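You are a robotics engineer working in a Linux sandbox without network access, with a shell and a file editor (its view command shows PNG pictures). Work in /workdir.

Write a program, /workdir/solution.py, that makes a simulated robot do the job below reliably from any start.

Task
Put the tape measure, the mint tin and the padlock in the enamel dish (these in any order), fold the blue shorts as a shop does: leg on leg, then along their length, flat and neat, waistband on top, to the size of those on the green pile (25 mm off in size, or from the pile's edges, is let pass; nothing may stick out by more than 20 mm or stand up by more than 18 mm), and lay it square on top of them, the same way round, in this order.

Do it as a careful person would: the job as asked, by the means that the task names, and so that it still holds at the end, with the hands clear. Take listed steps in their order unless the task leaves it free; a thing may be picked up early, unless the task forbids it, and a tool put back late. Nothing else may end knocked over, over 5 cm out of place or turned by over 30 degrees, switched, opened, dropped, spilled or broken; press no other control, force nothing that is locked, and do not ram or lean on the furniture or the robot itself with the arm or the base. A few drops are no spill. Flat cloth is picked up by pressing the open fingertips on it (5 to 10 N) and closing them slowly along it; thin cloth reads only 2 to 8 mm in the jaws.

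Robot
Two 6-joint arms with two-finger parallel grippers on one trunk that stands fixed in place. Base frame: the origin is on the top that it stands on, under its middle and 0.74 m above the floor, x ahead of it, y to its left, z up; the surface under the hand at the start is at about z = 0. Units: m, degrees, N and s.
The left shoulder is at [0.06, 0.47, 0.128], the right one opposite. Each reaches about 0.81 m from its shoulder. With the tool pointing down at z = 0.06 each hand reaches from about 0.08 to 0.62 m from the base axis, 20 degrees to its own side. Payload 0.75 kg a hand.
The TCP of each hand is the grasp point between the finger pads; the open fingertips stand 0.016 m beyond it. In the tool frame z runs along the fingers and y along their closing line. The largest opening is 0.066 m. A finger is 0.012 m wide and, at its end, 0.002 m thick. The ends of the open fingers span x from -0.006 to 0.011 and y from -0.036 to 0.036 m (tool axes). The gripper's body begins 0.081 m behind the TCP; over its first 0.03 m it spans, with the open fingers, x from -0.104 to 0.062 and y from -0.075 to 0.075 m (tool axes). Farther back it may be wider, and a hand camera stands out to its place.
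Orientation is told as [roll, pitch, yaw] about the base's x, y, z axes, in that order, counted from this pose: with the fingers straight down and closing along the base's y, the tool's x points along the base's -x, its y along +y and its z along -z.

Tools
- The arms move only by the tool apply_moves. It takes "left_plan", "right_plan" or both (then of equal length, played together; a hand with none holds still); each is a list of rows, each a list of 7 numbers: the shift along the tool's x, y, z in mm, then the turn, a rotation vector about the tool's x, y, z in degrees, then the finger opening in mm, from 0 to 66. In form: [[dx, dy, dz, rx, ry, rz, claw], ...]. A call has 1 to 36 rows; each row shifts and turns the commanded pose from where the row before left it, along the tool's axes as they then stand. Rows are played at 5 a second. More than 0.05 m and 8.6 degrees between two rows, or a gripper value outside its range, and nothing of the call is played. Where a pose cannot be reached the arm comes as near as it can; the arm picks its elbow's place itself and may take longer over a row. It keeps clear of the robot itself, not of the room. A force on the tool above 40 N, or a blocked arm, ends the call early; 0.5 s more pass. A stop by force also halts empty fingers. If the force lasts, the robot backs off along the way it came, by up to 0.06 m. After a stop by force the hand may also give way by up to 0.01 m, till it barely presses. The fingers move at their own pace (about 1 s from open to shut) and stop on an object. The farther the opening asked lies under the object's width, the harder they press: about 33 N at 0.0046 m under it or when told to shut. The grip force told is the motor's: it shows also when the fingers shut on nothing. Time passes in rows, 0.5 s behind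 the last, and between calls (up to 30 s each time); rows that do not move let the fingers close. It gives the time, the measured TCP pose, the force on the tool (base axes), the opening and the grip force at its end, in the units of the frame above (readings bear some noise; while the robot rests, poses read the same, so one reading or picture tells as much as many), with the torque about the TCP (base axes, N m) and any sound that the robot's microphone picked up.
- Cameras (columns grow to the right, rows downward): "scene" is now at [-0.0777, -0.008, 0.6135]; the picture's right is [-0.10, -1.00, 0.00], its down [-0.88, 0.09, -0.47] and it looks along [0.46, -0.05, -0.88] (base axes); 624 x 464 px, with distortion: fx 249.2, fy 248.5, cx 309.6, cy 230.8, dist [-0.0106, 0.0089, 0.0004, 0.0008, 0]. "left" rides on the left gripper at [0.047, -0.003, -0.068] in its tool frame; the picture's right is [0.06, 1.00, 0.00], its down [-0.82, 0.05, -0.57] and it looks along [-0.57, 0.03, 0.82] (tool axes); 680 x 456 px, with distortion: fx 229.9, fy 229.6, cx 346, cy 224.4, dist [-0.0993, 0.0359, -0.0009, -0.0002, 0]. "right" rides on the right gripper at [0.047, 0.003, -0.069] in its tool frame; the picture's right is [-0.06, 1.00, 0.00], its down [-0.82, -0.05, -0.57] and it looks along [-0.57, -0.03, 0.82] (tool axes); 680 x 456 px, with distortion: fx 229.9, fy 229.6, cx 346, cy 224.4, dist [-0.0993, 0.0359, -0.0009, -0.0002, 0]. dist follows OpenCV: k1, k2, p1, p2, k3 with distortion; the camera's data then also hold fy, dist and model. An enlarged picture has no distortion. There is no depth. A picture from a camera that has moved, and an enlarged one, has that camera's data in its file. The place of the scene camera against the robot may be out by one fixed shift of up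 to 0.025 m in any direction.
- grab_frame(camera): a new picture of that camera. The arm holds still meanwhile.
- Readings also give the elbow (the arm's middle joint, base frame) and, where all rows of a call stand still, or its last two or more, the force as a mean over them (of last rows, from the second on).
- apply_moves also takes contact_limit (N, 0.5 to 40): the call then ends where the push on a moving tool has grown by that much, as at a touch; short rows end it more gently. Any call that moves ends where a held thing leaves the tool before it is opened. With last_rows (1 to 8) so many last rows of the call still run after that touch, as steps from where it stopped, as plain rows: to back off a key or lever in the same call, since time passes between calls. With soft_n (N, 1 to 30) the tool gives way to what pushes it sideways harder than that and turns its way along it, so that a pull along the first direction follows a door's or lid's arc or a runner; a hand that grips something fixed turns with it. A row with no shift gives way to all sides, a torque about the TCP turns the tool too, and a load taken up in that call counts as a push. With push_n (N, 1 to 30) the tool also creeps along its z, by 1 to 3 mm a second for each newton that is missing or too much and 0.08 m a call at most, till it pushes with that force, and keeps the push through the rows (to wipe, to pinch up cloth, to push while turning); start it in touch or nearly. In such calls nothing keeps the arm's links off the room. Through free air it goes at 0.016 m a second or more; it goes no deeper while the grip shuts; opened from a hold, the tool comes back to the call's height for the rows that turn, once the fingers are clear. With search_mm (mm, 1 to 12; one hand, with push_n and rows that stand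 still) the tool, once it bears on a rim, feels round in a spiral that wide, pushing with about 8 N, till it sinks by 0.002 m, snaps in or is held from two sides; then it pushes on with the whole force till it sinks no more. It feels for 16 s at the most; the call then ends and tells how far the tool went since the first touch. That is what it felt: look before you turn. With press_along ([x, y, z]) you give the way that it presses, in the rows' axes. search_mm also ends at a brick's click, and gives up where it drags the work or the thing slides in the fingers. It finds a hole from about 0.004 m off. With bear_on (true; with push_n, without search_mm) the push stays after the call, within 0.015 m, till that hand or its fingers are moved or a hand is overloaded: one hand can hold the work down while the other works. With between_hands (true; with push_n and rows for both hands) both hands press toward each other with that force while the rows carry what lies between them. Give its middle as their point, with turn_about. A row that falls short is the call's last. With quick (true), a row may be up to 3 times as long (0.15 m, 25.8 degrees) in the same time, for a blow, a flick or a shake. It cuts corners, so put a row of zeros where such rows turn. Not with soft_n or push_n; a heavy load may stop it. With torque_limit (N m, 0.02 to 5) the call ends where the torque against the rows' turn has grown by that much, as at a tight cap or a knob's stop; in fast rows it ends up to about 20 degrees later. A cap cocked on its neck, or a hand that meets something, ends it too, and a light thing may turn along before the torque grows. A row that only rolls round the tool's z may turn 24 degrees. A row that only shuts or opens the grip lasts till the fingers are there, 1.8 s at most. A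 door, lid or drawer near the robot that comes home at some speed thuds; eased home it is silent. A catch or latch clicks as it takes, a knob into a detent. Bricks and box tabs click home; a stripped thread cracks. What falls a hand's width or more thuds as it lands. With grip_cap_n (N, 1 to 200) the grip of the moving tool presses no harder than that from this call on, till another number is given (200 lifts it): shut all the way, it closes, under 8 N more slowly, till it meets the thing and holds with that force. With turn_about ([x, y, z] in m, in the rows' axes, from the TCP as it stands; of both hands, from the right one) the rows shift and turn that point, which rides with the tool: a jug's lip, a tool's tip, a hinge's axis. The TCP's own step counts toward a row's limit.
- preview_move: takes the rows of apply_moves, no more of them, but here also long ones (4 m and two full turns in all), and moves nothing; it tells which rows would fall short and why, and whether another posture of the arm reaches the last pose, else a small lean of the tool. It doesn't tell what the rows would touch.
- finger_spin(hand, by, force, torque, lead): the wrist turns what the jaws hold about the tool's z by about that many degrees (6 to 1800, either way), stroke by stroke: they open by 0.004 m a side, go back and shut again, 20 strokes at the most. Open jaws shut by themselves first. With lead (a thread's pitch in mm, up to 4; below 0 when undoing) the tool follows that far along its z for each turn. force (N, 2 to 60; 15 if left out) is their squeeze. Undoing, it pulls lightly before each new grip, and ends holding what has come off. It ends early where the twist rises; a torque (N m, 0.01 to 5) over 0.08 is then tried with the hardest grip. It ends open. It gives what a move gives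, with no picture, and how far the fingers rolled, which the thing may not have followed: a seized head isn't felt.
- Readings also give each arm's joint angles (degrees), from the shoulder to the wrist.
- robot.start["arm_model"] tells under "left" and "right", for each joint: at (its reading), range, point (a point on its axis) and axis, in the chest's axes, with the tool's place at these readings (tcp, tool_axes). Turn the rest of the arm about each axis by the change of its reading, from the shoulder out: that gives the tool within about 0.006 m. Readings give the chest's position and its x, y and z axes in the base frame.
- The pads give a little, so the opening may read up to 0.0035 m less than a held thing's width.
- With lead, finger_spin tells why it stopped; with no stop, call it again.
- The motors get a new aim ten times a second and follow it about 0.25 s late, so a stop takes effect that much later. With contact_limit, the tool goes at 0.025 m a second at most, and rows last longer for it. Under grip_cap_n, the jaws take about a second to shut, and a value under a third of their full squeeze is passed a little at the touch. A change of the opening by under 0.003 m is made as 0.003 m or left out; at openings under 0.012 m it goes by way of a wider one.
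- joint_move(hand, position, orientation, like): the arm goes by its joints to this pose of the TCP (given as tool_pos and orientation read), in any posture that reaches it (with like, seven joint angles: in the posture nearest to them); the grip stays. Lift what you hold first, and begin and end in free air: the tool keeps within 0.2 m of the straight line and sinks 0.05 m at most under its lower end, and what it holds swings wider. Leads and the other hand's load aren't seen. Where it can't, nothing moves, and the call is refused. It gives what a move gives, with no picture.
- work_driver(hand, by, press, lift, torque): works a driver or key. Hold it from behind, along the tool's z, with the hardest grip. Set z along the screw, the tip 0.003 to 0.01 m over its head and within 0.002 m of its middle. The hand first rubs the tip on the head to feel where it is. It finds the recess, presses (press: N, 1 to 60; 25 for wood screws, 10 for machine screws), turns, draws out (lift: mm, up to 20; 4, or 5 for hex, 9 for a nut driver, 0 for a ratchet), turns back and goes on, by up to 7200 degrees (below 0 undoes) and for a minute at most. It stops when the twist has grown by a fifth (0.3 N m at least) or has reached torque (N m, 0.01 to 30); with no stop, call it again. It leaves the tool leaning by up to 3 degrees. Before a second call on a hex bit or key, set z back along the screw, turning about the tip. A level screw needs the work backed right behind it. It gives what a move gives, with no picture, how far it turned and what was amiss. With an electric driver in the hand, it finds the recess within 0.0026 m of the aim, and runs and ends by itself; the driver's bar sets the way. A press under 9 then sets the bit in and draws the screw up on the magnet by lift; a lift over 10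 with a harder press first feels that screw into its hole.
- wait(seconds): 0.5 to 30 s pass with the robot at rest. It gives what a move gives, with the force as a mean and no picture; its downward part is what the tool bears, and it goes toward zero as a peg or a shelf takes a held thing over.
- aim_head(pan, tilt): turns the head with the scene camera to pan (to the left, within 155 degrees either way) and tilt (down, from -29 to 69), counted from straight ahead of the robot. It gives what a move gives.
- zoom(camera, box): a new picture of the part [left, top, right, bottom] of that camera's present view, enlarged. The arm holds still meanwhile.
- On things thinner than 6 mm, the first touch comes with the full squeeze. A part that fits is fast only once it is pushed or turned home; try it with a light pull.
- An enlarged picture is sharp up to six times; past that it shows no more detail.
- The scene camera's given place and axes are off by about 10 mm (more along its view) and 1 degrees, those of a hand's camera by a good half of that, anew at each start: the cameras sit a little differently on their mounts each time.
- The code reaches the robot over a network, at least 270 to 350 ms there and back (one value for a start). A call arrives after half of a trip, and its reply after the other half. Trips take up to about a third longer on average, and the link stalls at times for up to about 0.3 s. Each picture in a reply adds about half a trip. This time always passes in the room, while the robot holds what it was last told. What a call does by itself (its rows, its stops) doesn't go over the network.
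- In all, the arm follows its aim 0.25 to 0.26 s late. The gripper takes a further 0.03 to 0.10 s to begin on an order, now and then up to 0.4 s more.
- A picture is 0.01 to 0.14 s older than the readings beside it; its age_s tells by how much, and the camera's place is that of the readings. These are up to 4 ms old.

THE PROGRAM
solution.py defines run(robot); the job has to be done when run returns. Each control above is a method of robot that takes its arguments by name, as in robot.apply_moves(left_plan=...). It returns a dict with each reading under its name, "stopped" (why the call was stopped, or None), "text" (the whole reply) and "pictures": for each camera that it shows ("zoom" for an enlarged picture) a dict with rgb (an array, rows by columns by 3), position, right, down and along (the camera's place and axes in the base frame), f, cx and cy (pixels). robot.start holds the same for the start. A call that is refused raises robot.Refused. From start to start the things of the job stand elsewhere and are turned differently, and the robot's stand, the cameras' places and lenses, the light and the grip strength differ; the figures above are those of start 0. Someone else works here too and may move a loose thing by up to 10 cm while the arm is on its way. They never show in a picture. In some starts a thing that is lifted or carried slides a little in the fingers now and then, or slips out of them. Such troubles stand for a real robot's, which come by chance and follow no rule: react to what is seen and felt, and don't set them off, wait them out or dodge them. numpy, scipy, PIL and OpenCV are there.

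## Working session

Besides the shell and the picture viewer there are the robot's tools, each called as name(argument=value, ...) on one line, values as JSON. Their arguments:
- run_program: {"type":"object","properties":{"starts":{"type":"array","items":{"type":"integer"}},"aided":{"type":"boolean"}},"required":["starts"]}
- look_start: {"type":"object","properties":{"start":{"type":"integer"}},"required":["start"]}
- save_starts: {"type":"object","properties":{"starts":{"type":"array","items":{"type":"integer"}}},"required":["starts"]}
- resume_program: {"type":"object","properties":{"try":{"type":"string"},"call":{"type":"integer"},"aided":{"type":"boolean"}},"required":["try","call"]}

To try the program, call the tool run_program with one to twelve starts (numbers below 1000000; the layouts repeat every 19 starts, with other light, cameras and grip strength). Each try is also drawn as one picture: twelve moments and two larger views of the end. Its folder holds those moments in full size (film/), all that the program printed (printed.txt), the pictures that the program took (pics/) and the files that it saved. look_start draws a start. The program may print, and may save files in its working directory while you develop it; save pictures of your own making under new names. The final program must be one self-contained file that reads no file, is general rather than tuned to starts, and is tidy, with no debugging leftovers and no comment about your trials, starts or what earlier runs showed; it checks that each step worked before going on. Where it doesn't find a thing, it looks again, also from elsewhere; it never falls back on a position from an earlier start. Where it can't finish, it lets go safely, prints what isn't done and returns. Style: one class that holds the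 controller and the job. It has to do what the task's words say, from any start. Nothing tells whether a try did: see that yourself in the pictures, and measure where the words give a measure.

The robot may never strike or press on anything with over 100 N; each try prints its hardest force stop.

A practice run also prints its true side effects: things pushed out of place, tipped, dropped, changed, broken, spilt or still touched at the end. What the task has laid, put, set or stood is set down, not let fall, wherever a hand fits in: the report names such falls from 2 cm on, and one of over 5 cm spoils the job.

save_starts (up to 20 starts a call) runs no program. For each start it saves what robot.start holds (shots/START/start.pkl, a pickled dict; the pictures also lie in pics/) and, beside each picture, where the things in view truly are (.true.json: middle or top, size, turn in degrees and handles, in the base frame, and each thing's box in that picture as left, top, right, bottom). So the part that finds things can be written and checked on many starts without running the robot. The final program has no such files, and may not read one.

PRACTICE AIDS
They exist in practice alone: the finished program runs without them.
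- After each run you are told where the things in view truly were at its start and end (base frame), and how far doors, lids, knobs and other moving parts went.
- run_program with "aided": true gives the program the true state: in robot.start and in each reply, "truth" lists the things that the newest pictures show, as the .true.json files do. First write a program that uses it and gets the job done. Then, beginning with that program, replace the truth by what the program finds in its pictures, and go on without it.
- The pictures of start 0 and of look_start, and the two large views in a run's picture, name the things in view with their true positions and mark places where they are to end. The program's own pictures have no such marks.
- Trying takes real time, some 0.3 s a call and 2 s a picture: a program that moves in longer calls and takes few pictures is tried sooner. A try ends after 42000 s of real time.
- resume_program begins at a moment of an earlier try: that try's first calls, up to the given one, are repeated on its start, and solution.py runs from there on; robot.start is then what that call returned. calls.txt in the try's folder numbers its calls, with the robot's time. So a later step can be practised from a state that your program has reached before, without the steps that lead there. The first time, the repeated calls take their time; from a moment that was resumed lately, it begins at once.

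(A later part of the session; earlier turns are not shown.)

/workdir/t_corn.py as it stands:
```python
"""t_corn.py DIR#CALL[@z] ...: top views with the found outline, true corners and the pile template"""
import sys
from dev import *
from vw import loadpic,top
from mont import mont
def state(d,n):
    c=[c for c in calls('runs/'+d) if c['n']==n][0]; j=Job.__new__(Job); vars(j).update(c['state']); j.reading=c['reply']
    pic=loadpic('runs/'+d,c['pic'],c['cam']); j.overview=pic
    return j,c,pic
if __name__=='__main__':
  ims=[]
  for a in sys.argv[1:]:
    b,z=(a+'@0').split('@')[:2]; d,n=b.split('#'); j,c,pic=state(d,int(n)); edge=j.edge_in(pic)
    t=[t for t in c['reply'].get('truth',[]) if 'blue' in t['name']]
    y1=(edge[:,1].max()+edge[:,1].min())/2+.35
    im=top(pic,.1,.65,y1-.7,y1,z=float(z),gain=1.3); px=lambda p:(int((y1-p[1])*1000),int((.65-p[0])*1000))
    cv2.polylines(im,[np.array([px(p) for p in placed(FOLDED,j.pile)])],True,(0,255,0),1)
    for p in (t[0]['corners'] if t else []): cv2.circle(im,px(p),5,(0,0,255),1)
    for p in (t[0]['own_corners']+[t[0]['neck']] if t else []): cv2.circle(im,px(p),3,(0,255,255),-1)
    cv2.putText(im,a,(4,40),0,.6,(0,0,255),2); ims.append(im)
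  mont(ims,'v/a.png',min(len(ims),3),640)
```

```bash
cd /workdir; cat src/20_ctrl.py; cat t_pk.py t_f2.py t_up.py t_f1.py t_meas.py
```

```text
class Job:
    """The controller of both arms and the job that it does."""

    def __init__(self, robot):
        self.robot = robot
        self.reading = robot.start
        self.aim = {h: self.pose(h) for h in HANDS}
        self.claw = {h: 1000 * self.width(h) for h in HANDS}
        self.camera_error = np.zeros(6)
        self.overview = None
        self.far_edge = None
        self.dish = None
        self.filling = {}
        self.pile = None
        self.home = None
        self.last_hold = None
        self.laid = []
        self.patience = PATIENCE
        self.setbacks = 0
        self.front_mark = 0.013
        self.chance = np.random.default_rng(0)

    # ---- Arms ----

    def pose(self, hand):
        turn = Rot.from_euler("xyz", self.reading[hand + "_orientation"], degrees=True)
        return np.array(self.reading[hand + "_tool_pos"]), turn.as_matrix() @ FINGERS_DOWN

    def width(self, hand):
        return self.reading[hand + "_grip_width"]

    @staticmethod
    def outward(hand, point):
        return bearing(np.asarray(point)[:2] - SHOULDER[hand][:2])

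    def natural(self, hand, point, lean=0.0):
        out = self.outward(hand, point)
        return tool_axes(out, lean, out)

    @staticmethod
    def joints(hand, point, axes):
        """Joint angles in radians, counted from the arm stretched straight up."""
        wrist = point - WRIST * axes[:, 2] - SHOULDER[hand]
        span = np.clip(np.linalg.norm(wrist), 0.05, UPPER_ARM + FOREARM - 1e-6)
        elbow = np.pi - np.arccos((UPPER_ARM ** 2 + FOREARM ** 2 - span ** 2) / (2 * UPPER_ARM * FOREARM))
        lift = np.arctan2(np.hypot(*wrist[:2]), wrist[2]) - np.arcsin(FOREARM * np.sin(elbow) / span)
        swing = np.arctan2(wrist[1], wrist[0])
        m = Rot.from_euler("ZY", [swing, lift + elbow]).as_matrix().T @ axes
        return np.array([swing, lift, elbow, np.arctan2(m[1, 2], m[0, 2]),
                         np.arccos(np.clip(m[2, 2], -1, 1)), np.arctan2(m[2, 1], -m[2, 0])])

    @staticmethod
    def slack(hand, point, axes):
        """How much farther the arm could stretch in this pose."""
        return UPPER_ARM + FOREARM - 0.010 - np.linalg.norm(point - WRIST * axes[:, 2] - SHOULDER[hand])

    @staticmethod
    def pitched(yaw, pitch, roll=0.0):
        return tool_axes(yaw, pitch, yaw) @ Rot.from_euler("x", roll, degrees=True).as_matrix()

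    def lean_to_reach(self, hand, point, yaw, most_pitch):
        """The least pitch about the closing line, and roll across it, that reach a point."""
        leans = sorted(((pitch, roll) for pitch in range(-most_pitch, most_pitch + 1, 4) for roll in range(-20, 21, 2)),
                       key=lambda lean: abs(lean[0]) + 6 * abs(lean[1]))
        return next((lean for lean in leans if self.slack(hand, point, self.pitched(yaw, *lean)) > 0), None)

    def play(self, paths, **options):
        """Send paths of (point, axes, claw) as rows; False if the robot stopped them."""
        for first in range(0, len(next(iter(paths.values()))), 36):
            plans = {}
            for hand, path in paths.items():
                plans[hand + "_plan"] = rows = []
                for point, axes, claw in path[first:first + 36]:
                    last, last_axes = self.aim[hand]
                    turn = Rot.from_matrix(last_axes.T @ axes).as_rotvec(degrees=True)
                    row = [*(1000 * (point - last) @ last_axes), *turn, np.clip(claw, 0, 66)]
                    rows.append([float(v) for v in row])
                    self.aim[hand], self.claw[hand] = (point, axes), claw
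            self.reading = self.robot.apply_moves(**plans, **options)
            if self.reading["stopped"] or "out of reach" in self.reading["text"]:
                for hand in paths:
                    self.aim[hand] = self.pose(hand)
                return False
        return True

    def move(self, *legs, **options):
        """Go through legs of {hand: (point, axes, claw)}, where None keeps a value.

        A leg may also give its "speed" and its least number of "rows".
        """
        hands = [h for h in HANDS if any(h in leg for leg in legs)]
        state = {h: (*self.aim[h], self.claw[h]) for h in hands}
        paths = {h: [] for h in hands}
        for leg in legs:
            goal = {h: [old if new is None else np.asarray(new, float)
                        for old, new in zip(state[h], leg.get(h, [None] * 3))] for h in hands}
            turn = {h: Rot.from_matrix(goal[h][1] @ state[h][1].T).as_rotvec() for h in hands}
            rows = leg.get("rows", 1)
            for h in hands:
                rows = max(rows, np.linalg.norm(goal[h][0] - state[h][0]) / (leg.get("speed", 0.2) * ROW_S),
                           np.degrees(np.linalg.norm(turn[h])) / 7)
            for t in np.linspace(0, 1, int(np.ceil(rows)) + 1)[1:]:
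                for h in hands:
                    point, axes, claw = state[h]
                    point, axes = point + t * (goal[h][0] - point), Rot.from_rotvec(t * turn[h]).as_matrix() @ axes
                    point = point + min(self.slack(h, point, axes), 0) * unit(point - WRIST * axes[:, 2] - SHOULDER[h])
                    paths[h].append((point, axes, claw + t * (goal[h][2] - claw)))
            state = goal
        return self.play(paths, **options)

    def step(self, hand, point=None, axes=None, claw=None, **leg):
        return self.move({hand: (point, axes, claw), **leg})

    def rest_pose(self, hand):
        point = np.array([0.22, 0.66, 0.24] if hand == "left" else [0.30, -0.52, 0.30])
        return point, tool_axes(-30 * SIDE[hand])

    def leaving(self, hands):
        """The legs in which the hands let go of any cloth and rise."""
        loosen = {h: (None, None, 36) for h in hands if self.claw[h] == 0}
        rise = {h: (at(self.aim[h][0], max(self.aim[h][0][2], 0.13)), None, None) for h in hands}
        return [loosen, rise] if loosen else [rise]

    def park(self, *hands):
        """Raise the hands and take them out of the scene camera's view of the table."""
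        self.move(*self.leaving(hands))
        for hand in hands:
            point, axes = self.rest_pose(hand)
            turn = Rot.from_matrix(axes @ FINGERS_DOWN).as_euler("xyz", degrees=True)
            try:
                self.reading = self.robot.joint_move(hand=hand, position=point.tolist(), orientation=turn.tolist(),
                                                     like=REST_POSTURE[hand])
                self.aim[hand] = self.pose(hand) if self.reading["stopped"] else (point, axes)
            except self.robot.Refused:
                self.step(hand, point, axes)

    # ---- Cameras ----

    def picture(self, raw, scene=True):
        """A picture with its camera model, corrected by the calibration."""
        error = self.camera_error if scene else np.zeros(6)
        axes = np.array([raw["right"], raw["down"], raw["along"]], float)
        return {"raw": raw, "position": raw["position"] + error[:3],
                "axes": Rot.from_rotvec(error[3:]).apply(axes),
                "focal": np.array([raw["f"], raw.get("fy", raw["f"])]),
                "centre": np.array([raw["cx"], raw["cy"]]), "dist": raw.get("dist", np.zeros(5))}

    def balanced(self, pic):
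        """Add the picture's colours, scaled so that the table in it is white."""
        rgb = cv2.GaussianBlur(pic["raw"]["rgb"].astype(np.float32), (0, 0), 0.8)
        sample = rgb[::3, ::3].reshape(-1, 3)
        least = sample.min(1)
        pale = (least > 0.7 * np.percentile(least, 97)) & (sample.max(1) < 250)
        pic["rgb"] = rgb / np.maximum(np.median(sample[pale] if pale.any() else sample, axis=0), 1)
        return pic

    def frame(self, camera):
        raw = self.robot.grab_frame(camera=camera)["pictures"][camera]
        return self.balanced(self.picture(raw, camera == "scene"))

    def look(self, centre, half_x, half_y):
        """An enlarged scene picture of the level rectangle around a point."""
        corners = [np.add(centre, (a * half_x, b * half_y, 0)) for a in (-1, 1) for b in (-1, 1)]
        pixels = project(self.overview, corners)
        size = np.array(self.overview["raw"]["rgb"].shape[1::-1])
        low = np.clip(pixels.min(0), 0, size - 40)
        high = np.clip(pixels.max(0), low + 40, size)
        reply = self.robot.zoom(camera="scene", box=[int(v) for v in (*low, *high)])
        return self.balanced(self.picture(reply["pictures"]["zoom"]))

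    def sight_fingertip(self, hand):
        """The picture, place and pixel of the shut fingers' outermost corner, if it shows clearly."""
        point, axes = self.pose(hand)
        pic = self.look(point, 0.10, 0.11)
        bright = pic["rgb"].max(2)
        dark = (bright < 1.5 * np.percentile(bright, 12)).astype(np.uint8)
        shapes = outlines(cv2.morphologyEx(dark, cv2.MORPH_OPEN, np.ones((3, 3))))
        if not shapes:
            return None
        corners = np.array([point + axes @ (x, y, TIP) for x in (-0.006, 0.006) for y in (-0.002, 0.002)])
        pixels = project(pic, corners)
        along = unit(pixels.mean(0) - project(pic, point)[0])
        scale = pic["focal"][0] / np.linalg.norm(point - pic["position"])
        edge = shapes[0][np.linalg.norm(shapes[0] - pixels.mean(0), axis=1) < 0.06 * scale]
        if not len(edge):
            return None
        reach = edge @ along
        pixel = edge[reach > reach.max() - 0.0007 * scale].mean(0)
        ring = pixel + 0.010 * scale * np.array([heading(a) for a in range(0, 360, 6)])
        around = ndimage.map_coordinates(bright, ring.T[::-1], order=1, mode="nearest")
        if not 0.08 < np.mean(around < 1.8 * np.percentile(bright, 12)) < 0.36:
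            return None
        return pic["raw"], corners[np.argmax(pixels @ along)], pixel

    def calibrate(self):
        """Find where the scene camera truly is, from the fingertips at known places."""
        self.reading = self.robot.aim_head(pan=5, tilt=52)
        self.overview = self.frame("scene")
        spots = [(0.45, 0.16, 0.125, 0), (0.50, 0.42, 0.09, 0), (0.33, 0.36, 0.11, 0), (0.12, 0.17, 0.125, 38),
                 (0.40, 0.25, 0.15, 0), (0.42, 0.48, 0.12, 0), (0.14, 0.24, 0.14, 30)]
        sightings = []

        def misses(error):
            self.camera_error = error
            seen = [on_plane(self.picture(raw), pixel, p[2])[0] - p[:2] for raw, p, pixel in sightings]
            return np.r_[np.ravel(seen) / 0.003, error / 0.015]

        for count, (x, y, z, lean) in enumerate(spots, 1):
            places = {h: np.array([x, y * SIDE[h], z]) for h in HANDS}
            self.move({h: (p, self.natural(h, p, lean), 0) for h, p in places.items()})
            sightings += filter(None, [self.sight_fingertip(h) for h in HANDS])
            if count >= 4:
                fit = least_squares(misses, np.zeros(6), loss="soft_l1")
                agreeing = np.sum(np.linalg.norm(misses(fit.x)[:-6].reshape(-1, 2), axis=1) < 2.5)
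                if agreeing >= 7:
                    break
        if agreeing < 4:
            raise Unfinished("the scene camera could not be calibrated")
        self.park(*HANDS)
        self.overview = self.frame("scene")
        self.far_edge = self.find_far_edge()

    def find_far_edge(self):
        xs, ys = np.arange(0.45, 0.85, 0.002), np.arange(-0.45, 0.6, 0.02)
        pixels = project(self.overview, [(x, y, 0) for x in xs for y in ys])
        pale = ndimage.map_coordinates(self.overview["rgb"].min(2), pixels.T[::-1], order=1, mode="nearest")
        profile = np.percentile(pale.reshape(len(xs), -1), 70, axis=1)
        return xs[np.argmin(np.gradient(ndimage.gaussian_filter1d(profile, 2)))]

"""t_pk.py RUN MODE starts..: last flat / strip / packet, rectified"""
import re
from t_corn import *
ims=[]
for s in sys.argv[3:]:
    d=f'{sys.argv[1]}_start{s}'; L=open(f'runs/{d}/log.txt').read(); C={c['n']:c for c in calls('runs/'+d)}
    k=[m for m in re.finditer(r'#(\d+) overhang.*\n== overhang free',L)][-1]; n=int(k[1])
    ns=int(re.findall(r'#(\d+) survey.*\n  area.*\n== strip',L[:k.start()])[-1]); nf=int(re.findall(r'#(\d+) survey.*\n  area 0.9',L[:k.start()])[-1])
    for mode in sys.argv[2]:
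        m={'f':nf,'s':ns,'p':n}[mode]; j,c,pic=state(d,m); t=[t for t in c['reply']['truth'] if 'blue' in t['name']][0]
        x0,x1,y0,y1,z={'f':(.06,.64,-.28,.42,.005),'s':(.08,.66,-.22,.2,.008),'p':(.13,.55,.11,.55,.05)}[mode]; res=(x1-x0)/440
        im=top(pic,x0,x1,y0,y1,res=res,z=z,gain=1.4,grid=0)[:440]; px=lambda p:(int((y1-p[1])/res),int((x1-p[0])/res))
        if mode=='p': cv2.polylines(im,[np.array([px(p) for p in placed(FOLDED,j.pile)])],True,(0,255,0),1)
        for q,p in enumerate(t['own_corners']): cv2.circle(im,px(p),3,(0,255,255) if q%2==0 else (0,0,255),-1)
        cv2.putText(im,f"{s} {t['top_z']}",(4,20),0,.6,(0,0,255),2); ims.append(im)
rows=[];row=[]
for im in ims:
    if sum(i.shape[1] for i in row)+im.shape[1]>1990: rows.append(row); row=[]
    row.append(im)
rows.append(row); cv2.imwrite('v/a.png',np.vstack([cv2.copyMakeBorder(np.hstack(r),0,0,0,1990-sum(i.shape[1] for i in r),0) for r in rows]))
import sys,glob,re
from dev import *
for d in sorted(sum([glob.glob(f'runs/{a}_*') for a in sys.argv[1:]],[])):
    L=open(d+'/log.txt').read(); C={c['n']:c for c in calls(d)}
    for m in re.finditer(r"#(\d+) survey.*\n  > seam_ends \[\] \{'left': array\(\[(.*?)\]\), 'right': array\(\[(.*?)\]\)\}\n(?:.*\n)*?== before smoothing\n.*\n#(\d+) survey(?:.*\n)*?#(\d+) survey.*zoom",L):
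        def oc(n):
            return np.array([t for t in C[n]['reply']['truth'] if 'blue' in t['name']][0]['own_corners'])
        n,k,e=int(m[1]),int(m[4]),int(m[5]); a=oc(n); up=2+np.argmax(a[2:,2]); lo=5-up; hu=np.argmax(a[:2,2]); g=np.array(eval(m[2])); gr=np.array(eval(m[3]))
        f=lambda p:str((1000*np.array(p)).round().astype(int).tolist()).replace(' ','')
        def tip(n,h):
            r=C[n]['reply']; R=Rot.from_euler('xyz',r[h+'_orientation'],degrees=True).as_matrix()@FINGERS_DOWN; return np.array(r[h+'_tool_pos'])+TIP*R[:,2]
        s=[q for q in range(n,k) if C[q]['name']=='apply_moves' and C[q]['state']['claw']['left']==0][-1]
        print(d[5:8],d[14:],'W goal',f(g),'low',f(a[lo]),'held up-tip',f(a[up]-tip(n-2,'left')),'tip',f(tip(s,'left')),'| after low',f(oc(k)[lo]),'up',f(oc(k)[up]),'| dabbed',f(oc(e)[lo]),f(oc(e)[up]),'H goal',f(gr),'tip',f(tip(s,'right')),f(oc(k)[1-hu]),f(oc(k)[hu]),'span',*[round(1000*distance(tip(q,'left'),tip(q,'right'))) for q in(n-3,n-2,s)])
import sys,re,cv2
from t_corn import *
ims=[]
for a in sys.argv[2:]:
    r,s=a.split('#'); d=f'runs/{r}_start{s}'; L=open(d+'/log.txt').read(); C={c['n']:c for c in calls(d)}
    m=list(re.finditer(r"#(\d+) survey.*\n  > seam_ends \[\] \{'left': array\(\[(.*?)\]\), 'right': array\(\[(.*?)\]\)\}\n",L))[-1]
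    c=C[int(m[1])]; pic=loadpic(d,c['pic'],c['cam']); im=cv2.imread(f"{d}/pics/{c['pic']}"); im=(255*np.clip(im/np.percentile(im,92),0,1)**.7).astype(np.uint8)
    for g in (m[2],m[3]): cv2.circle(im,tuple(int(v) for v in project(pic,at(eval(g),.005))[0]),4,(0,255,0),-1)
    for p in [t for t in c['reply']['truth'] if 'blue' in t['name']][0]['own_corners']: cv2.circle(im,tuple(int(v) for v in project(pic,p)[0]),3,(0,0,255),-1)
    cv2.putText(im,a,(4,20),0,.7,(0,0,255),2); ims.append(im)
mont(ims,'v/a.png',int(sys.argv[1]),1980//int(sys.argv[1]))
import sys,glob,re
from dev import *
for d in sorted(sum([glob.glob(f'runs/{a}_*') for a in sys.argv[1:]],[])):
    L=open(d+'/log.txt').read(); C={c['n']:c for c in calls(d)}
    for m in re.finditer(r"#(\d+) front_sign.*\n.*\n  > seam_ends \[\] \{'left': array\(\[(.*?)\]\), 'right': array\(\[(.*?)\]\)\}\n#(\d+) [\d.|]+ pinch(.*\n.*\n.*\n.*\n(?:.*\n){0,9})",L):
        n=int(m[1]); T=[t for t in C[n]['reply'].get('truth',[]) if 'blue' in t['name']]
        if not T or n+3 not in C: continue
        oc=np.array(T[0]['own_corners']); w=min(oc[2:],key=lambda p:p[1]); w2=max(oc[2:],key=lambda p:p[1]); yaw=bearing(w2-w)-90
        est=np.array(eval(m[2])); r=C[n+1]['reply']; p=np.array(r['left_tool_pos'])
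        k=n+2; ws=[]
        while k in C and C[k]['name']=='apply_moves' and len(ws)<8:
            r2=C[k]['reply']
            if 'push_n' in C[k]['kw'] and 'left_plan' in C[k]['kw']: ws.append('%.1f'%(1000*r2['left_grip_width']))
            if C[k]['aim']['left'][0][2]>.12 and C[k]['state']['claw']['left']==0: ws.append('-> %.1f'%(1000*r2['left_grip_width'])); break
            if r2['stopped']: ws.append('STOP %.1f'%(1000*r2['left_grip_width'])); break
            k+=1
        f=lambda q:(1000*within(q[:2],(w[:2],yaw))).round().astype(int).tolist()
        print(d[5:8],d[14:],n,'yaw %d z %d'%(yaw,1000*w[2]),'est',f(est),'tcp',f(p),'z %d'%(1000*p[2]),*ws)
import sys,glob,re
from dev import *
for d in sorted(sum([glob.glob(f'runs/{a}_*') for a in sys.argv[1:]],[])):
    L=open(d+'/log.txt').read(); C={c['n']:c for c in calls(d)}
    for m in re.finditer(r'#(\d+) overhang.*\n(.*)',L):
        c=C[int(m[1])]; T=c['reply'].get('truth')
        if not T: continue
        b=[t for t in T if 'blue' in t['name']][0]; g=max([t for t in T if 'green' in t['name']],key=lambda t:t['centre'][2])
        pass
        P=(np.array(g['centre'][:2])-turned((.139,.1585),g['yaw']-90),g['yaw']-90); f=lambda p:(1000*within(np.array(p)[...,:2],P)).round().astype(int).tolist()
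        e=c['state']['pile']; lo=np.array(f(b['corners']+b['own_corners']))
        print(d[5:8],d[14:],'top',b['top_z'],'box',lo.min(0),lo.max(0)-(278,317),'own',f(b['own_corners']),'mid',f(b['centre']),'est',f(placed((.139,.1585),e))-np.array([139,158]),round(e[1]-P[1]),m[2][11:])
```

```bash
cd /workdir; export OMP_NUM_THREADS=1; python t_pk.py 040 fsp 171 175 180 184 && cp v/a.png v/a1.png; python t_pk.py 040 fsp 172 173 174 179 186 183 && cp v/a.png v/a2.png; python t_meas.py 040
```

```text
040 171 top 0.102 box [-32 -90] [ -6 -10] own [[69, 297], [47, -90], [-32, -56], [15, 201]] mid [108, 71] est [0 2] -1  held [ 0.0325  0.0993 -0.0064 -0.0205]
040 171 top 0.099 box [-42 -91] [ -2 -10] own [[69, 297], [46, -91], [-41, -58], [21, 197]] mid [108, 69] est [0 2] -1  free [ 0.0369  0.1009 -0.0048 -0.0205]
040 171 top 0.088 box [-43 -91] [ -2 -10] own [[69, 297], [46, -91], [-41, -62], [19, 220]] mid [107, 71] est [0 2] -1  free [ 0.0382  0.1026 -0.0076 -0.0195]
040 172 top 0.078 box [-2 12] [ 8 -9] own [[112, 308], [105, 293], [-2, 184], [12, 196]] mid [160, 141] est [-2  2] -1  held [ 0.0033 -0.0078  0.018  -0.0039]
040 172 top 0.075 box [-1 10] [  4 -10] own [[112, 307], [104, 294], [-1, 184], [13, 196]] mid [160, 140] est [-2  2] -1  free [ 0.003  -0.0071  0.012  -0.0046]
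040 172 top 0.067 box [-1 10] [ 4 -4] own [[104, 313], [103, 299], [-1, 184], [12, 204]] mid [159, 142] est [-2  2] -1  free [ 0.0035 -0.0098  0.0113 -0.0082]
040 173 top 0.072 box [-6 22] [15 24] own [[104, 330], [103, 328], [38, 201], [24, 224]] mid [150, 156] est [-2  4] -1  held [ 0.0033 -0.0221  0.0302  0.0115]
040 173 top 0.071 box [-4  9] [17  8] own [[100, 314], [108, 316], [8, 175], [26, 214]] mid [149, 143] est [-2  4] -1  held [ 0.0028 -0.0061  0.0316  0.0056]
040 173 top 0.067 box [-5  2] [16  8] own [[99, 314], [107, 316], [7, 175], [26, 211]] mid [148, 142] est [-3  4] -1  free [ 0.0022 -0.0002  0.017   0.0045]
040 173 top 0.066 box [-5  1] [15  8] own [[99, 314], [107, 316], [7, 175], [27, 216]] mid [148, 143] est [-3  4] -1  free [ 0.0024 -0.0003  0.016   0.0045]
040 174 top 0.078 box [ 2 -6] [-7 -8] own [[127, 293], [81, 309], [2, 176], [5, 160]] mid [146, 133] est [ 0 -1] -1  held [ 0.0018  0.0035 -0.0092 -0.0154]
040 174 top 0.076 box [ 8 -2] [-5  0] own [[98, 303], [83, 317], [11, 180], [8, 166]] mid [148, 140] est [ 0 -1] -1  held [-0.0075 -0.0013 -0.0041 -0.009 ]
040 174 top 0.077 box [ 9 -1] [-9  0] own [[98, 303], [83, 317], [9, 183], [9, 166]] mid [149, 140] est [ 0 -1] -1  free [-0.0055 -0.002  -0.0079 -0.0093]
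040 174 top 0.073 box [9 1] [-10   1] own [[98, 303], [81, 318], [9, 183], [10, 169]] mid [149, 141] est [ 0 -1] -1  free [-0.0053 -0.0032 -0.007  -0.0073]
040 175 top 0.088 box [ -18 -130] [ 10 -21] own [[76, 296], [138, -35], [-18, 123], [20, 206]] mid [133, 89] est [1 2] -2  held [ 0.0238  0.1331  0.0079 -0.0242]
040 175 top 0.09 box [ -18 -130] [ 10 -22] own [[77, 295], [138, -35], [-18, 125], [25, 206]] mid [133, 86] est [1 2] -2  free [ 0.0229  0.1331  0.0046 -0.0264]
040 175 top 0.089 box [ -18 -130] [ 10 -22] own [[77, 295], [138, -35], [-18, 125], [25, 214]] mid [133, 87] est [1 2] -2  free [ 0.0231  0.1331  0.0043 -0.0264]
040 179 top 0.069 box [ 3 10] [ 1 20] own [[90, 294], [97, 329], [4, 201], [20, 165]] mid [145, 138] est [0 2] -2  held [ 0.     -0.0001  0.0074  0.0061]
040 179 top 0.07 box [3 0] [-2 20] own [[90, 294], [96, 329], [4, 200], [20, 164]] mid [145, 138] est [0 2] -2  free [-0.0006  0.0026  0.0029  0.0022]
040 179 top 0.069 box [ 0 -2] [-2 20] own [[90, 294], [96, 329], [4, 202], [19, 182]] mid [145, 139] est [0 2] -2  free [0.0002 0.0032 0.0023 0.0031]
040 180 top 0.08 box [-31 -23] [  6 -14] own [[84, 303], [82, -8], [-31, 86], [14, 209]] mid [132, 89] est [1 2] -2  held [ 0.031   0.0899  0.0173 -0.0213]
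040 180 top 0.077 box [-31 -21] [  4 -14] own [[84, 303], [83, -8], [-31, 87], [15, 208]] mid [131, 89] est [1 2] -2  free [ 0.0314  0.0902  0.0108 -0.0257]
040 180 top 0.075 box [-32 -19] [  5 -14] own [[84, 303], [83, -8], [-32, 88], [16, 217]] mid [131, 90] est [1 2] -2  free [ 0.0314  0.0902  0.0108 -0.0257]
040 183 top 0.079 box [13 16] [8 0] own [[90, 293], [75, 317], [27, 172], [25, 183]] mid [158, 141] est [0 1] 0  held [-0.0135 -0.0145  0.015  -0.0038]
040 183 top 0.072 box [ 14 -22] [ 24 -13] own [[108, 281], [95, 304], [43, 157], [44, 162]] mid [169, 120] est [0 1] 0  free [-0.0179  0.0198  0.027  -0.0159]
040 183 top 0.071 box [ 14 -22] [ 24 -13] own [[108, 281], [95, 304], [43, 159], [46, 166]] mid [169, 120] est [0 1] 0  free [-0.0181  0.0195  0.0263 -0.0158]
040 184 top 0.078 box [-35 -28] [14  4] own [[97, 313], [118, -28], [-35, 99], [10, 217]] mid [121, 97] est [1 5] -3  held [ 0.0396  0.0605  0.0131 -0.0034]
040 184 top 0.078 box [-23  26] [29 23] own [[117, 328], [108, 26], [-23, 146], [28, 251]] mid [134, 129] est [1 5] -3  held [ 0.0298  0.0254  0.0334 -0.0064]
040 184 top 0.075 box [-6 32] [45 19] own [[130, 325], [133, 58], [-6, 139], [48, 242]] mid [152, 128] est [1 5] -3  held [ 0.0122  0.0266  0.05   -0.0019]
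040 184 top 0.072 box [-7 30] [44 15] own [[129, 325], [129, 100], [-7, 134], [47, 243]] mid [152, 131] est [1 5] -3  held [0.0136 0.0105 0.0487 0.0013]
040 184 top 0.072 box [-5 22] [40 14] own [[128, 324], [128, 100], [-5, 137], [50, 240]] mid [153, 126] est [0 5] -3  free [0.011  0.018  0.0154 0.0003]
040 184 top 0.072 box [-4 22] [39 14] own [[128, 324], [128, 100], [-4, 135], [47, 239]] mid [152, 126] est [0 5] -3  free [0.0108 0.0181 0.0153 0.0001]
040 186 top 0.072 box [-2 14] [ 6 -4] own [[83, 302], [82, 313], [-2, 179], [17, 198]] mid [150, 143] est [-1  0] 0  held [ 0.0095 -0.0147  0.0098  0.0018]
040 186 top 0.07 box [ 1 10] [  9 -13] own [[87, 290], [87, 304], [1, 175], [22, 196]] mid [153, 136] est [-1  0] 0  held [ 0.0054 -0.0089  0.0134 -0.0077]
040 186 top 0.071 box [3 3] [  4 -12] own [[87, 290], [85, 305], [3, 173], [27, 187]] mid [154, 132] est [-1  0] 0  free [ 0.0046  0.0012  0.0093 -0.0086]
040 186 top 0.064 box [3 3] [  4 -12] own [[87, 290], [85, 305], [5, 175], [25, 197]] mid [154, 133] est [-1  0] 0  free [ 0.0032  0.001   0.0103 -0.009 ]
```

View /workdir/v/a1.png

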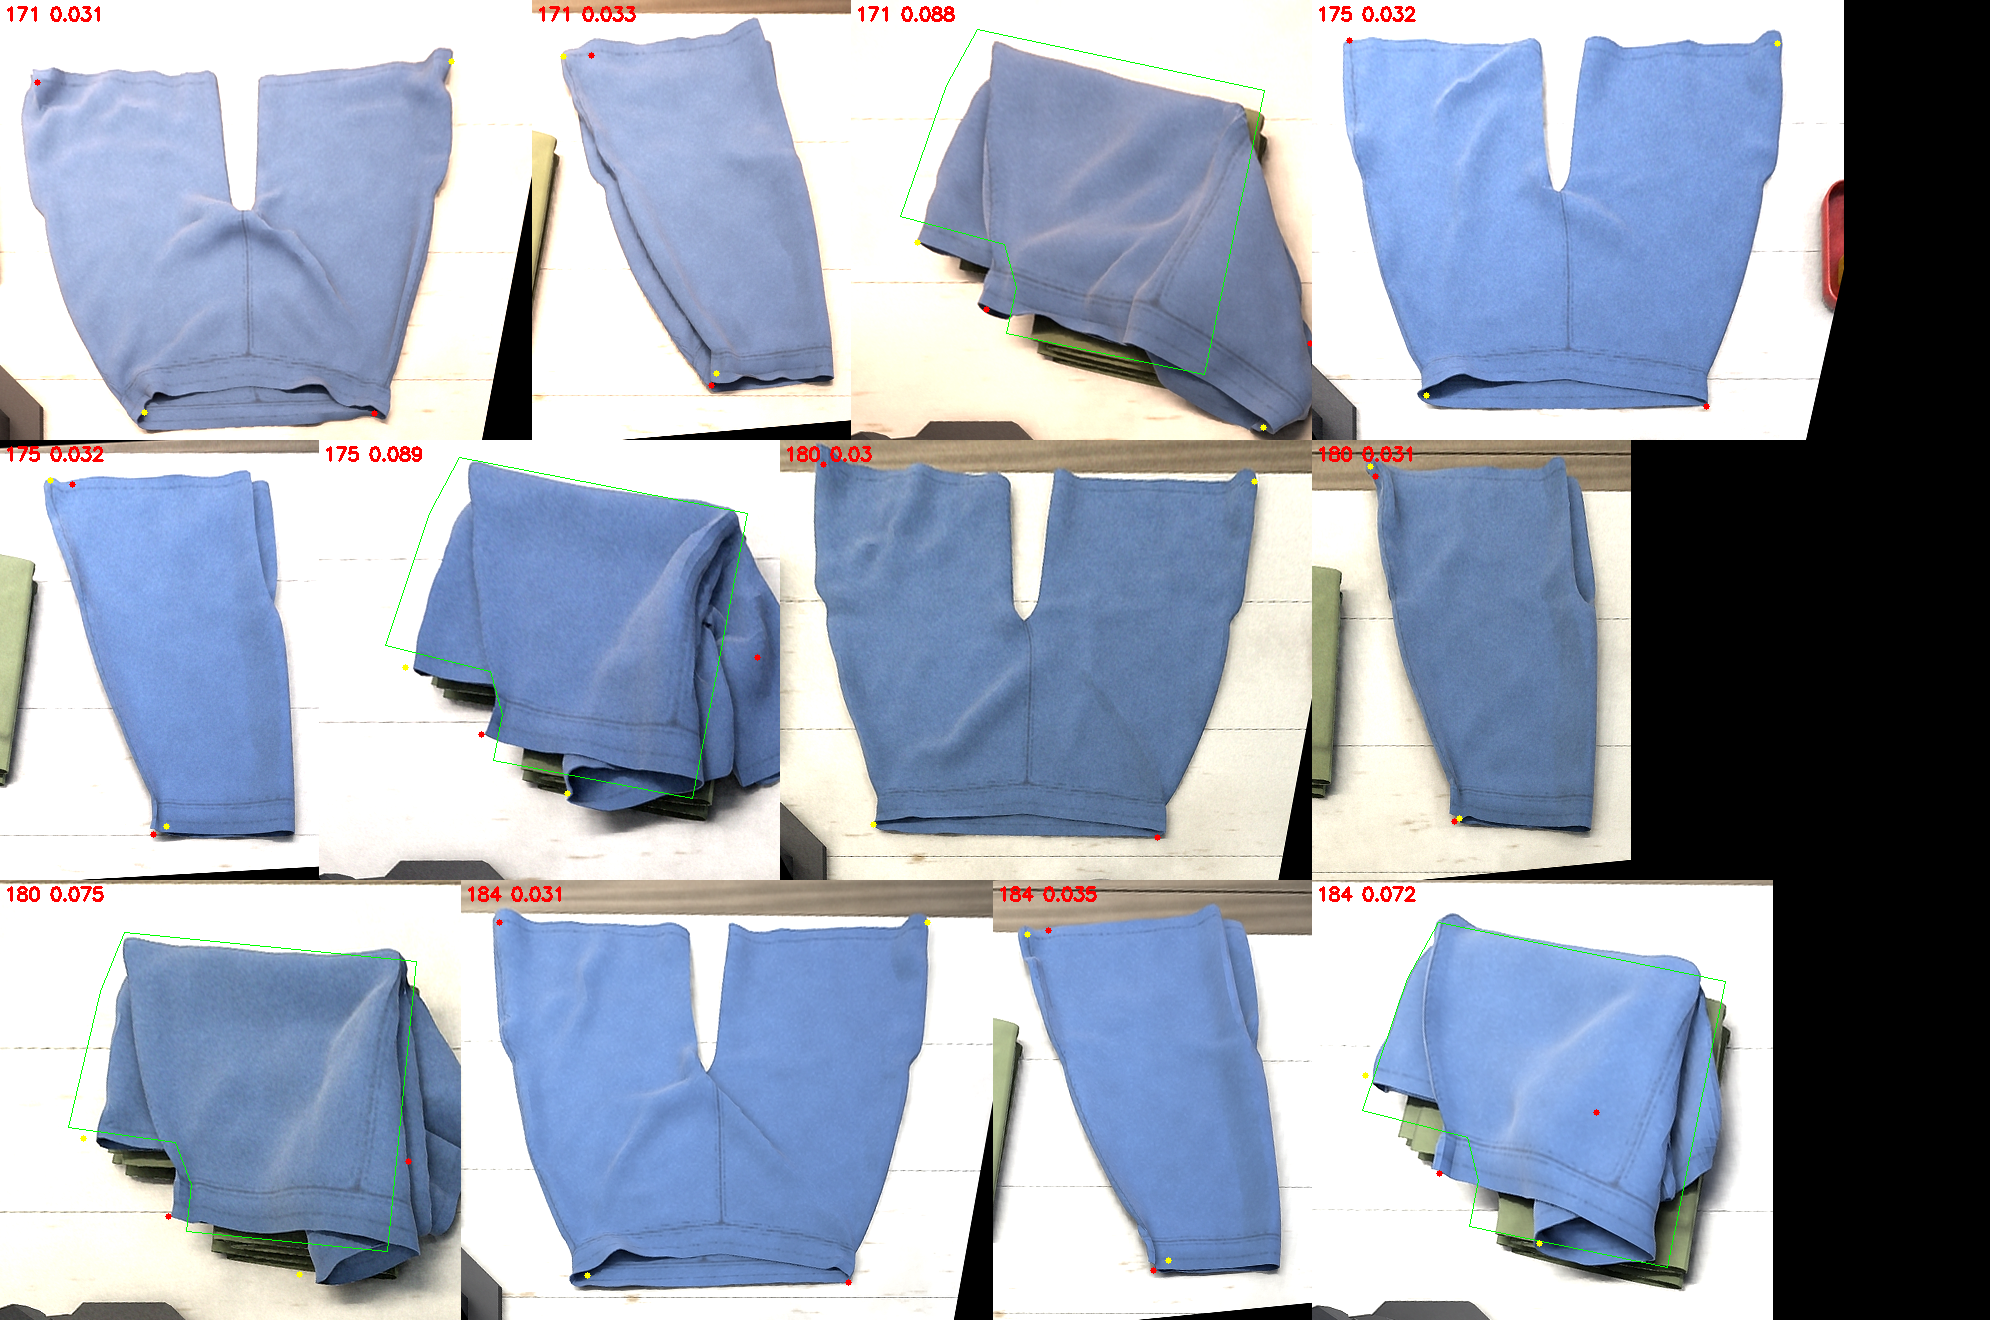

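View /workdir/v/a2.png

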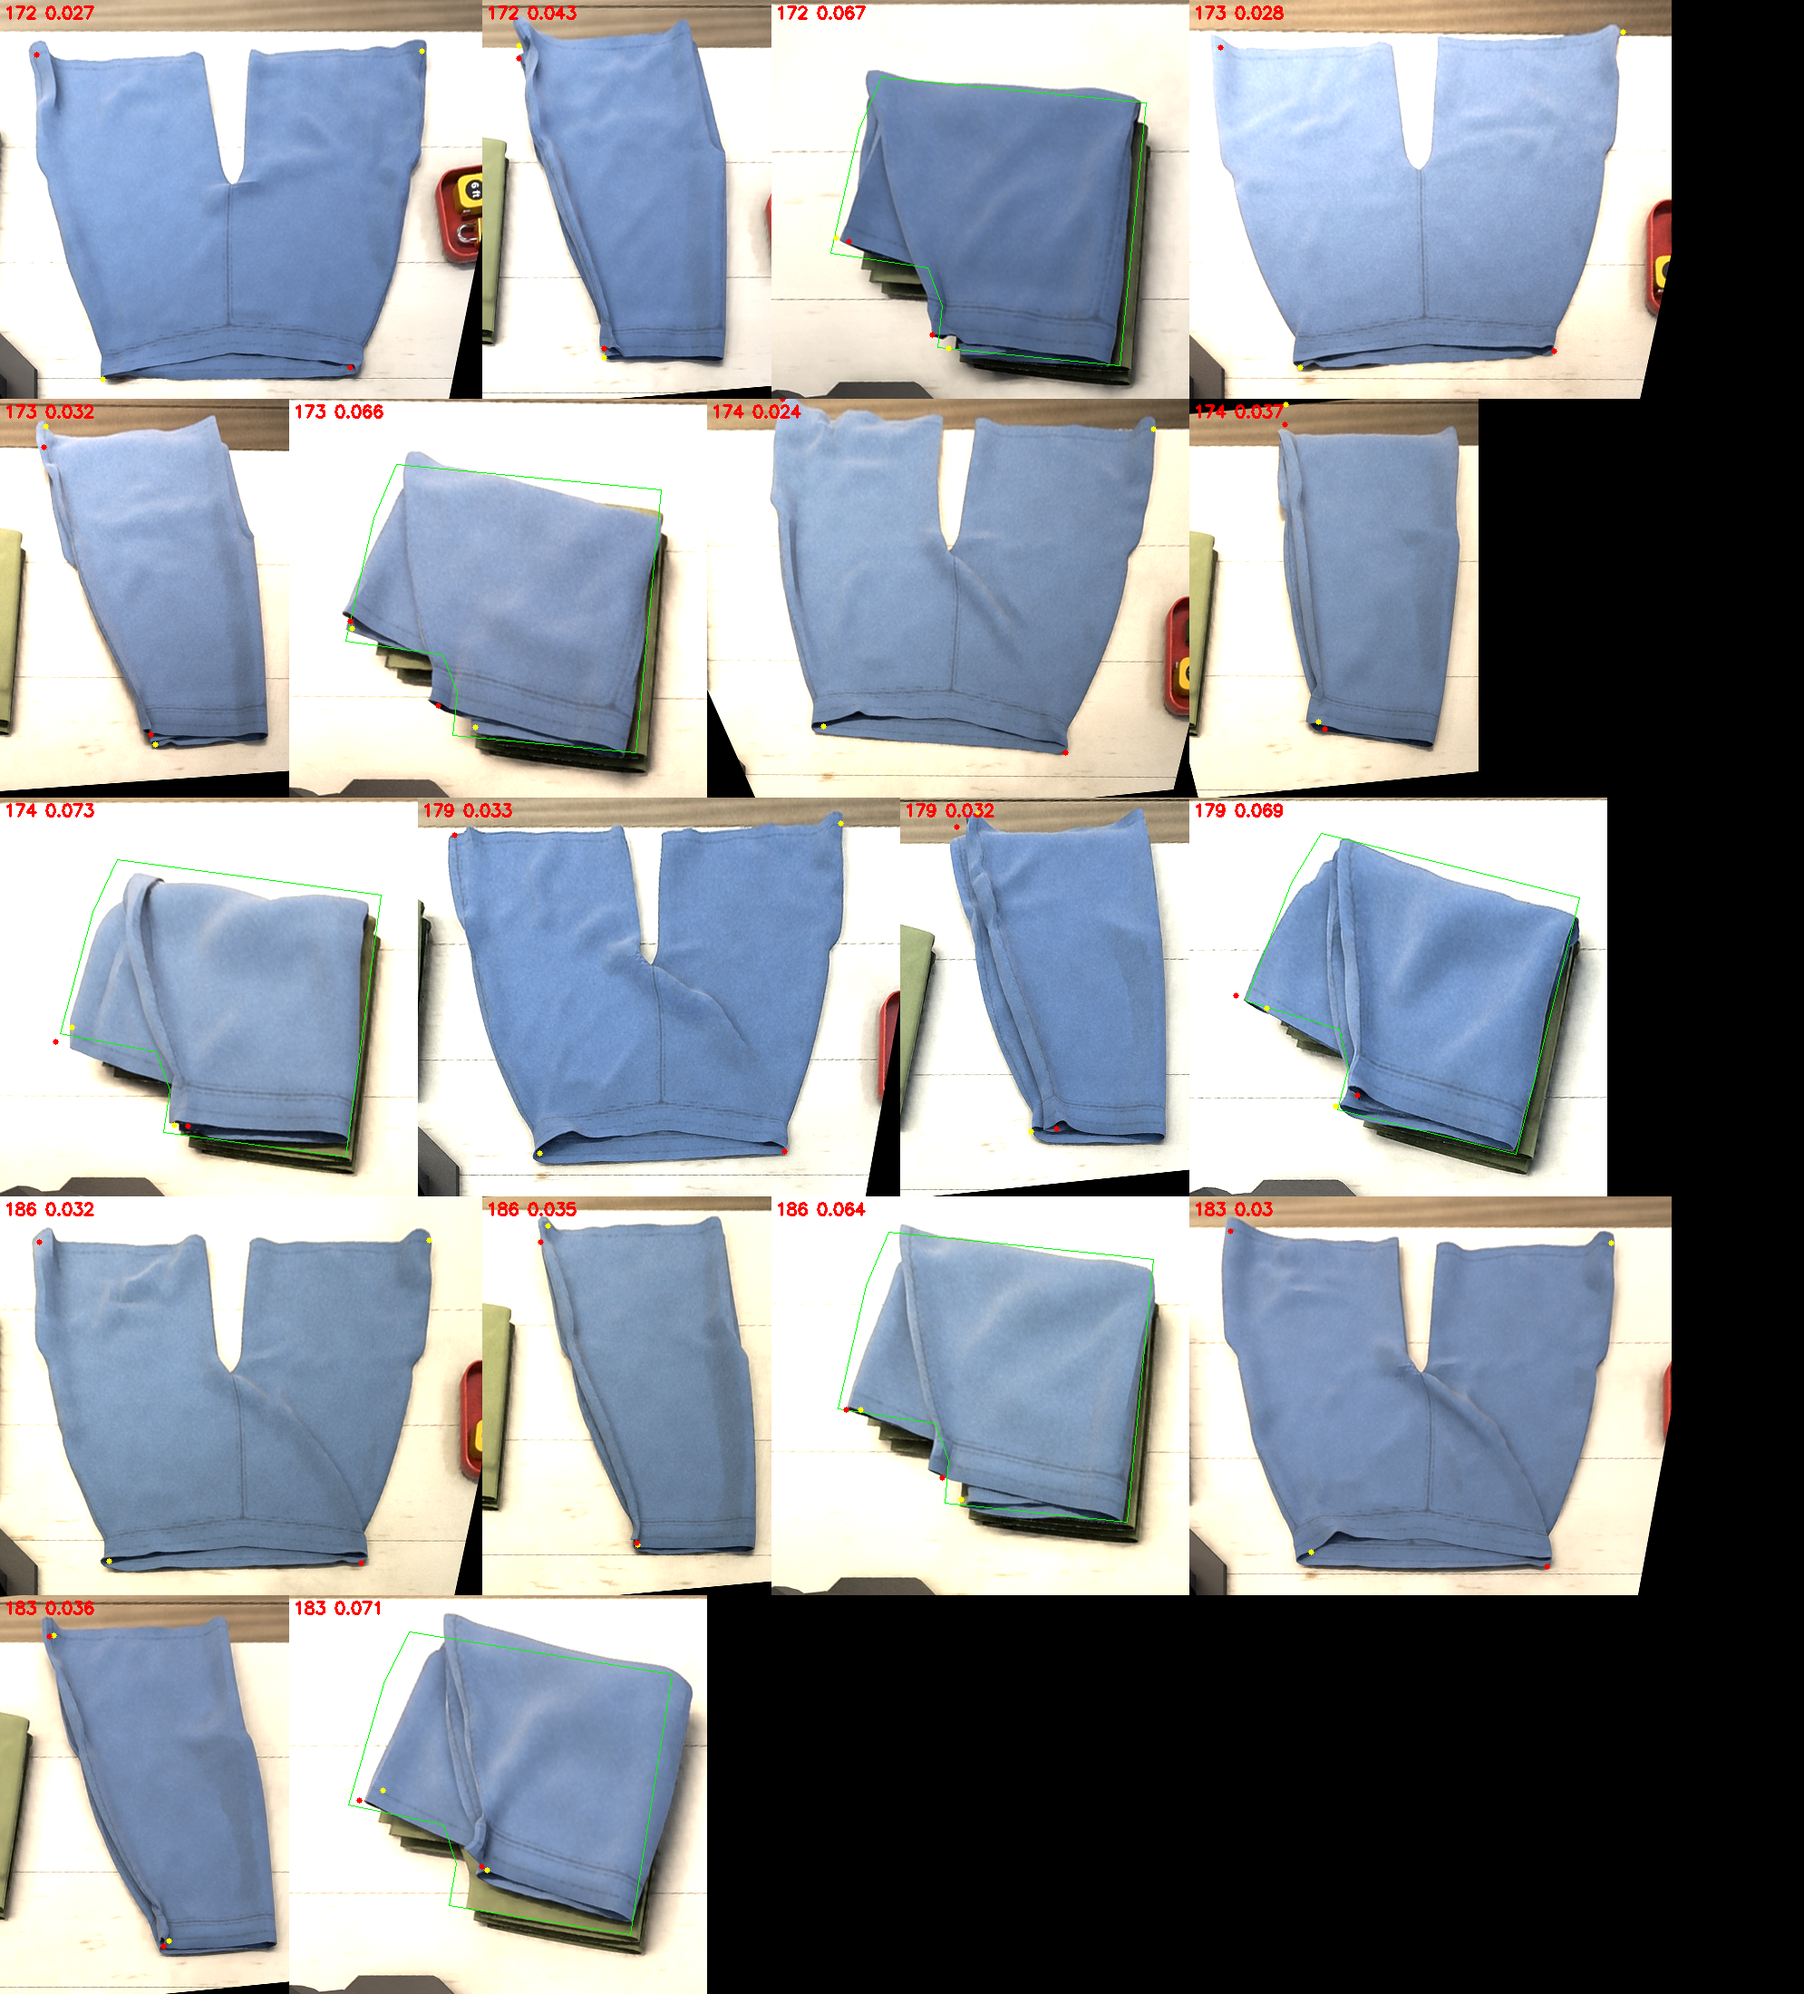

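```bash
cd /workdir; export OMP_NUM_THREADS=1; cat dev.py | head -80; grep -A16 "== strip" runs/040_start175/log.txt | cut -c1-220 | head -30
```

```text
"""dev wrapper: logs calls, truth and method results"""
import sys, time, pickle, numpy as np, functools, traceback, os
np.set_printoptions(precision=4,suppress=True,linewidth=220,legacy='1.25')
from job import *
class Spy:
    def __init__(s,robot):
        s._r=robot; s.Refused=robot.Refused; s.start=robot.start; s.t0=time.time(); s.n=0; s.truth={}; s.f=open('calls.pkl','wb'); s.job=None; s.t=0
        s._truth(s.start)
    def _truth(s,r):
        for t in r.get('truth',[]):
            if t['name']!='folded green shorts' or t['centre'][2]>.016: s.truth[t['name']]=t
    def __getattr__(s,name):
        def call(**kw):
            r=getattr(s._r,name)(**kw); s.n+=1; s._truth(r); s.t=r.get('time',s.t)
            pics=sorted(p for p in os.listdir('pics') if p.endswith('png')) if r['pictures'] else []
            pickle.dump(dict(n=s.n,name=name,kw=kw,reply={k:v for k,v in r.items() if k!='pictures'},aim=dict(s.job.aim),state={k:v for k,v in vars(s.job).items() if k not in("robot","reading","overview")},pic=pics[-1] if pics else None,cam=s.job.camera_error),s.f); s.f.flush()
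            who=[f.name for f in traceback.extract_stack() if f.filename.endswith(('job.py','solution.py')) and f.name not in('move','play','step','look','frame')][-1]
            if name=='apply_moves':
                for h in HANDS:
                    if h+'_plan' in kw:
                        p=np.array(r[h+'_tool_pos'])
                        log(f"#{s.n} {r['time']:.1f}|{time.time()-s.t0:.0f} {who} {h[0]} p={np.round(p,3)} e={np.round((p-s.job.aim[h][0])*1000)} F={r[h+'_contact_force']} w={r[h+'_grip_width']*1000:.1f}",r['stopped'] or '')
            elif pics:
                t=s.truth.get('blue shorts'); s.pic=pics[-1]
                log(f"#{s.n} {who} {pics[-1]}",(t['own_corners'],t['neck'],t['lies_open'],t['top_z']) if t and t['top_z']!=.089 else '')
            return r
        return call
LOG=None
def log(*a):
    global LOG
    LOG=LOG or open('log.txt','w'); print(*a,file=LOG,flush=True)
def trace(cls,*names):
    for n in names:
        def w(f,n=n):
            @functools.wraps(f)
            def g(self,*a,**k):
                r=f(self,*a,**k); log('  >',n,[x for x in a if isinstance(x,str)],str(r)[:300].replace('\n',' ')); return r
            return g
        setattr(cls,n,w(getattr(cls,n)))
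def make(cls,robot):
    spy=Spy(robot); j=cls(spy); spy.job=j; j.start_no=int(os.getcwd().split('start')[-1].split('_')[0]); return j
def calls(d):
    out=[]
    with open(d+'/calls.pkl','rb') as f:
        while True:
            try: out.append(pickle.load(f))
            except EOFError: return out
def resume(cls,robot,d,n):
    j=make(cls,robot); j.robot.n=n; c=[c for c in calls('/workdir/runs/'+d) if c['n']==n][0]
    vars(j).update(c['state'])
    if c['name']=='joint_move': h=c['kw']['hand']; j.aim[h]=j.rest_pose(h)
    j.overview=j.frame('scene'); return j
== strip (array([ 0.1418, -0.1907]), 1.543486606192274) 0.016 pile (array([0.2073, 0.1938]), -11.005255092056935)
#141 257.0|1370 pinch l p=[0.388 0.077 0.019] e=[ 1.  3. -2.] F=[0.6, -0.5, 2.5] w=42.9 
#141 257.0|1370 pinch r p=[ 0.394 -0.17   0.02 ] e=[ 2. -1. -1.] F=[0.4, 0.6, 2.5] w=40.0 
#142 258.9|1396 pinch l p=[0.39  0.065 0.018] e=[ 1.  4. -2.] F=[-3.9, 5.4, 10.2] w=6.7 
#142 258.9|1396 pinch r p=[ 0.394 -0.159  0.018] e=[ 2. -3. -2.] F=[-2.7, -4.6, 10.5] w=9.3 
#143 262.6|1438 carry l p=[0.3   0.069 0.324] e=[  2.  -2. -15.] F=[-0.1, 0.2, -1.3] w=2.2 
#143 262.6|1438 carry r p=[ 0.31  -0.166  0.328] e=[  6.   1. -17.] F=[0.4, 0.2, -3.8] w=7.7 
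#144 266.2|1474 carry l p=[0.254 0.448 0.34 ] e=[-1. -2. -2.] F=[-1.1, -2.6, -2.4] w=2.2 
#144 266.2|1474 carry r p=[0.207 0.21  0.321] e=[  1.   2. -20.] F=[-2.6, -8.3, -5.8] w=3.5 
#145 269.0|1518 carry l p=[0.324 0.436 0.188] e=[-6. -0. -3.] F=[-2.8, -0.9, -0.7] w=2.6 
#145 269.0|1518 carry r p=[0.275 0.199 0.2  ] e=[-0.  2. -8.] F=[0.6, 1.7, 1.2] w=3.5 
#146 271.6|1576 carry l p=[0.489 0.406 0.082] e=[-8.  2. -4.] F=[-4.5, -0.2, -0.2] w=2.6 
#146 271.6|1576 carry r p=[0.428 0.168 0.075] e=[-12.   4. -16.] F=[-6.5, -7.6, 0.2] w=3.5 
#147 273.1|1612 settle l p=[0.518 0.399 0.06 ] e=[-7.  1. -5.] F=[-5.6, 0.0, -0.3] w=2.6 
#147 273.1|1612 settle r p=[0.456 0.162 0.062] e=[-17.   6. -15.] F=[-6.8, -7.3, 1.0] w=3.5 
#148 overhang 177_zoom.png ([[0.332, 0.468, 0.034], [0.342, 0.131, 0.001], [0.212, 0.312, 0.045], [0.263, 0.388, 0.055]], [0.224, 0.207, 0.074], 0.38, 0.088)
== overhang held [ 0.0238  0.1331  0.0079 -0.0242]
```

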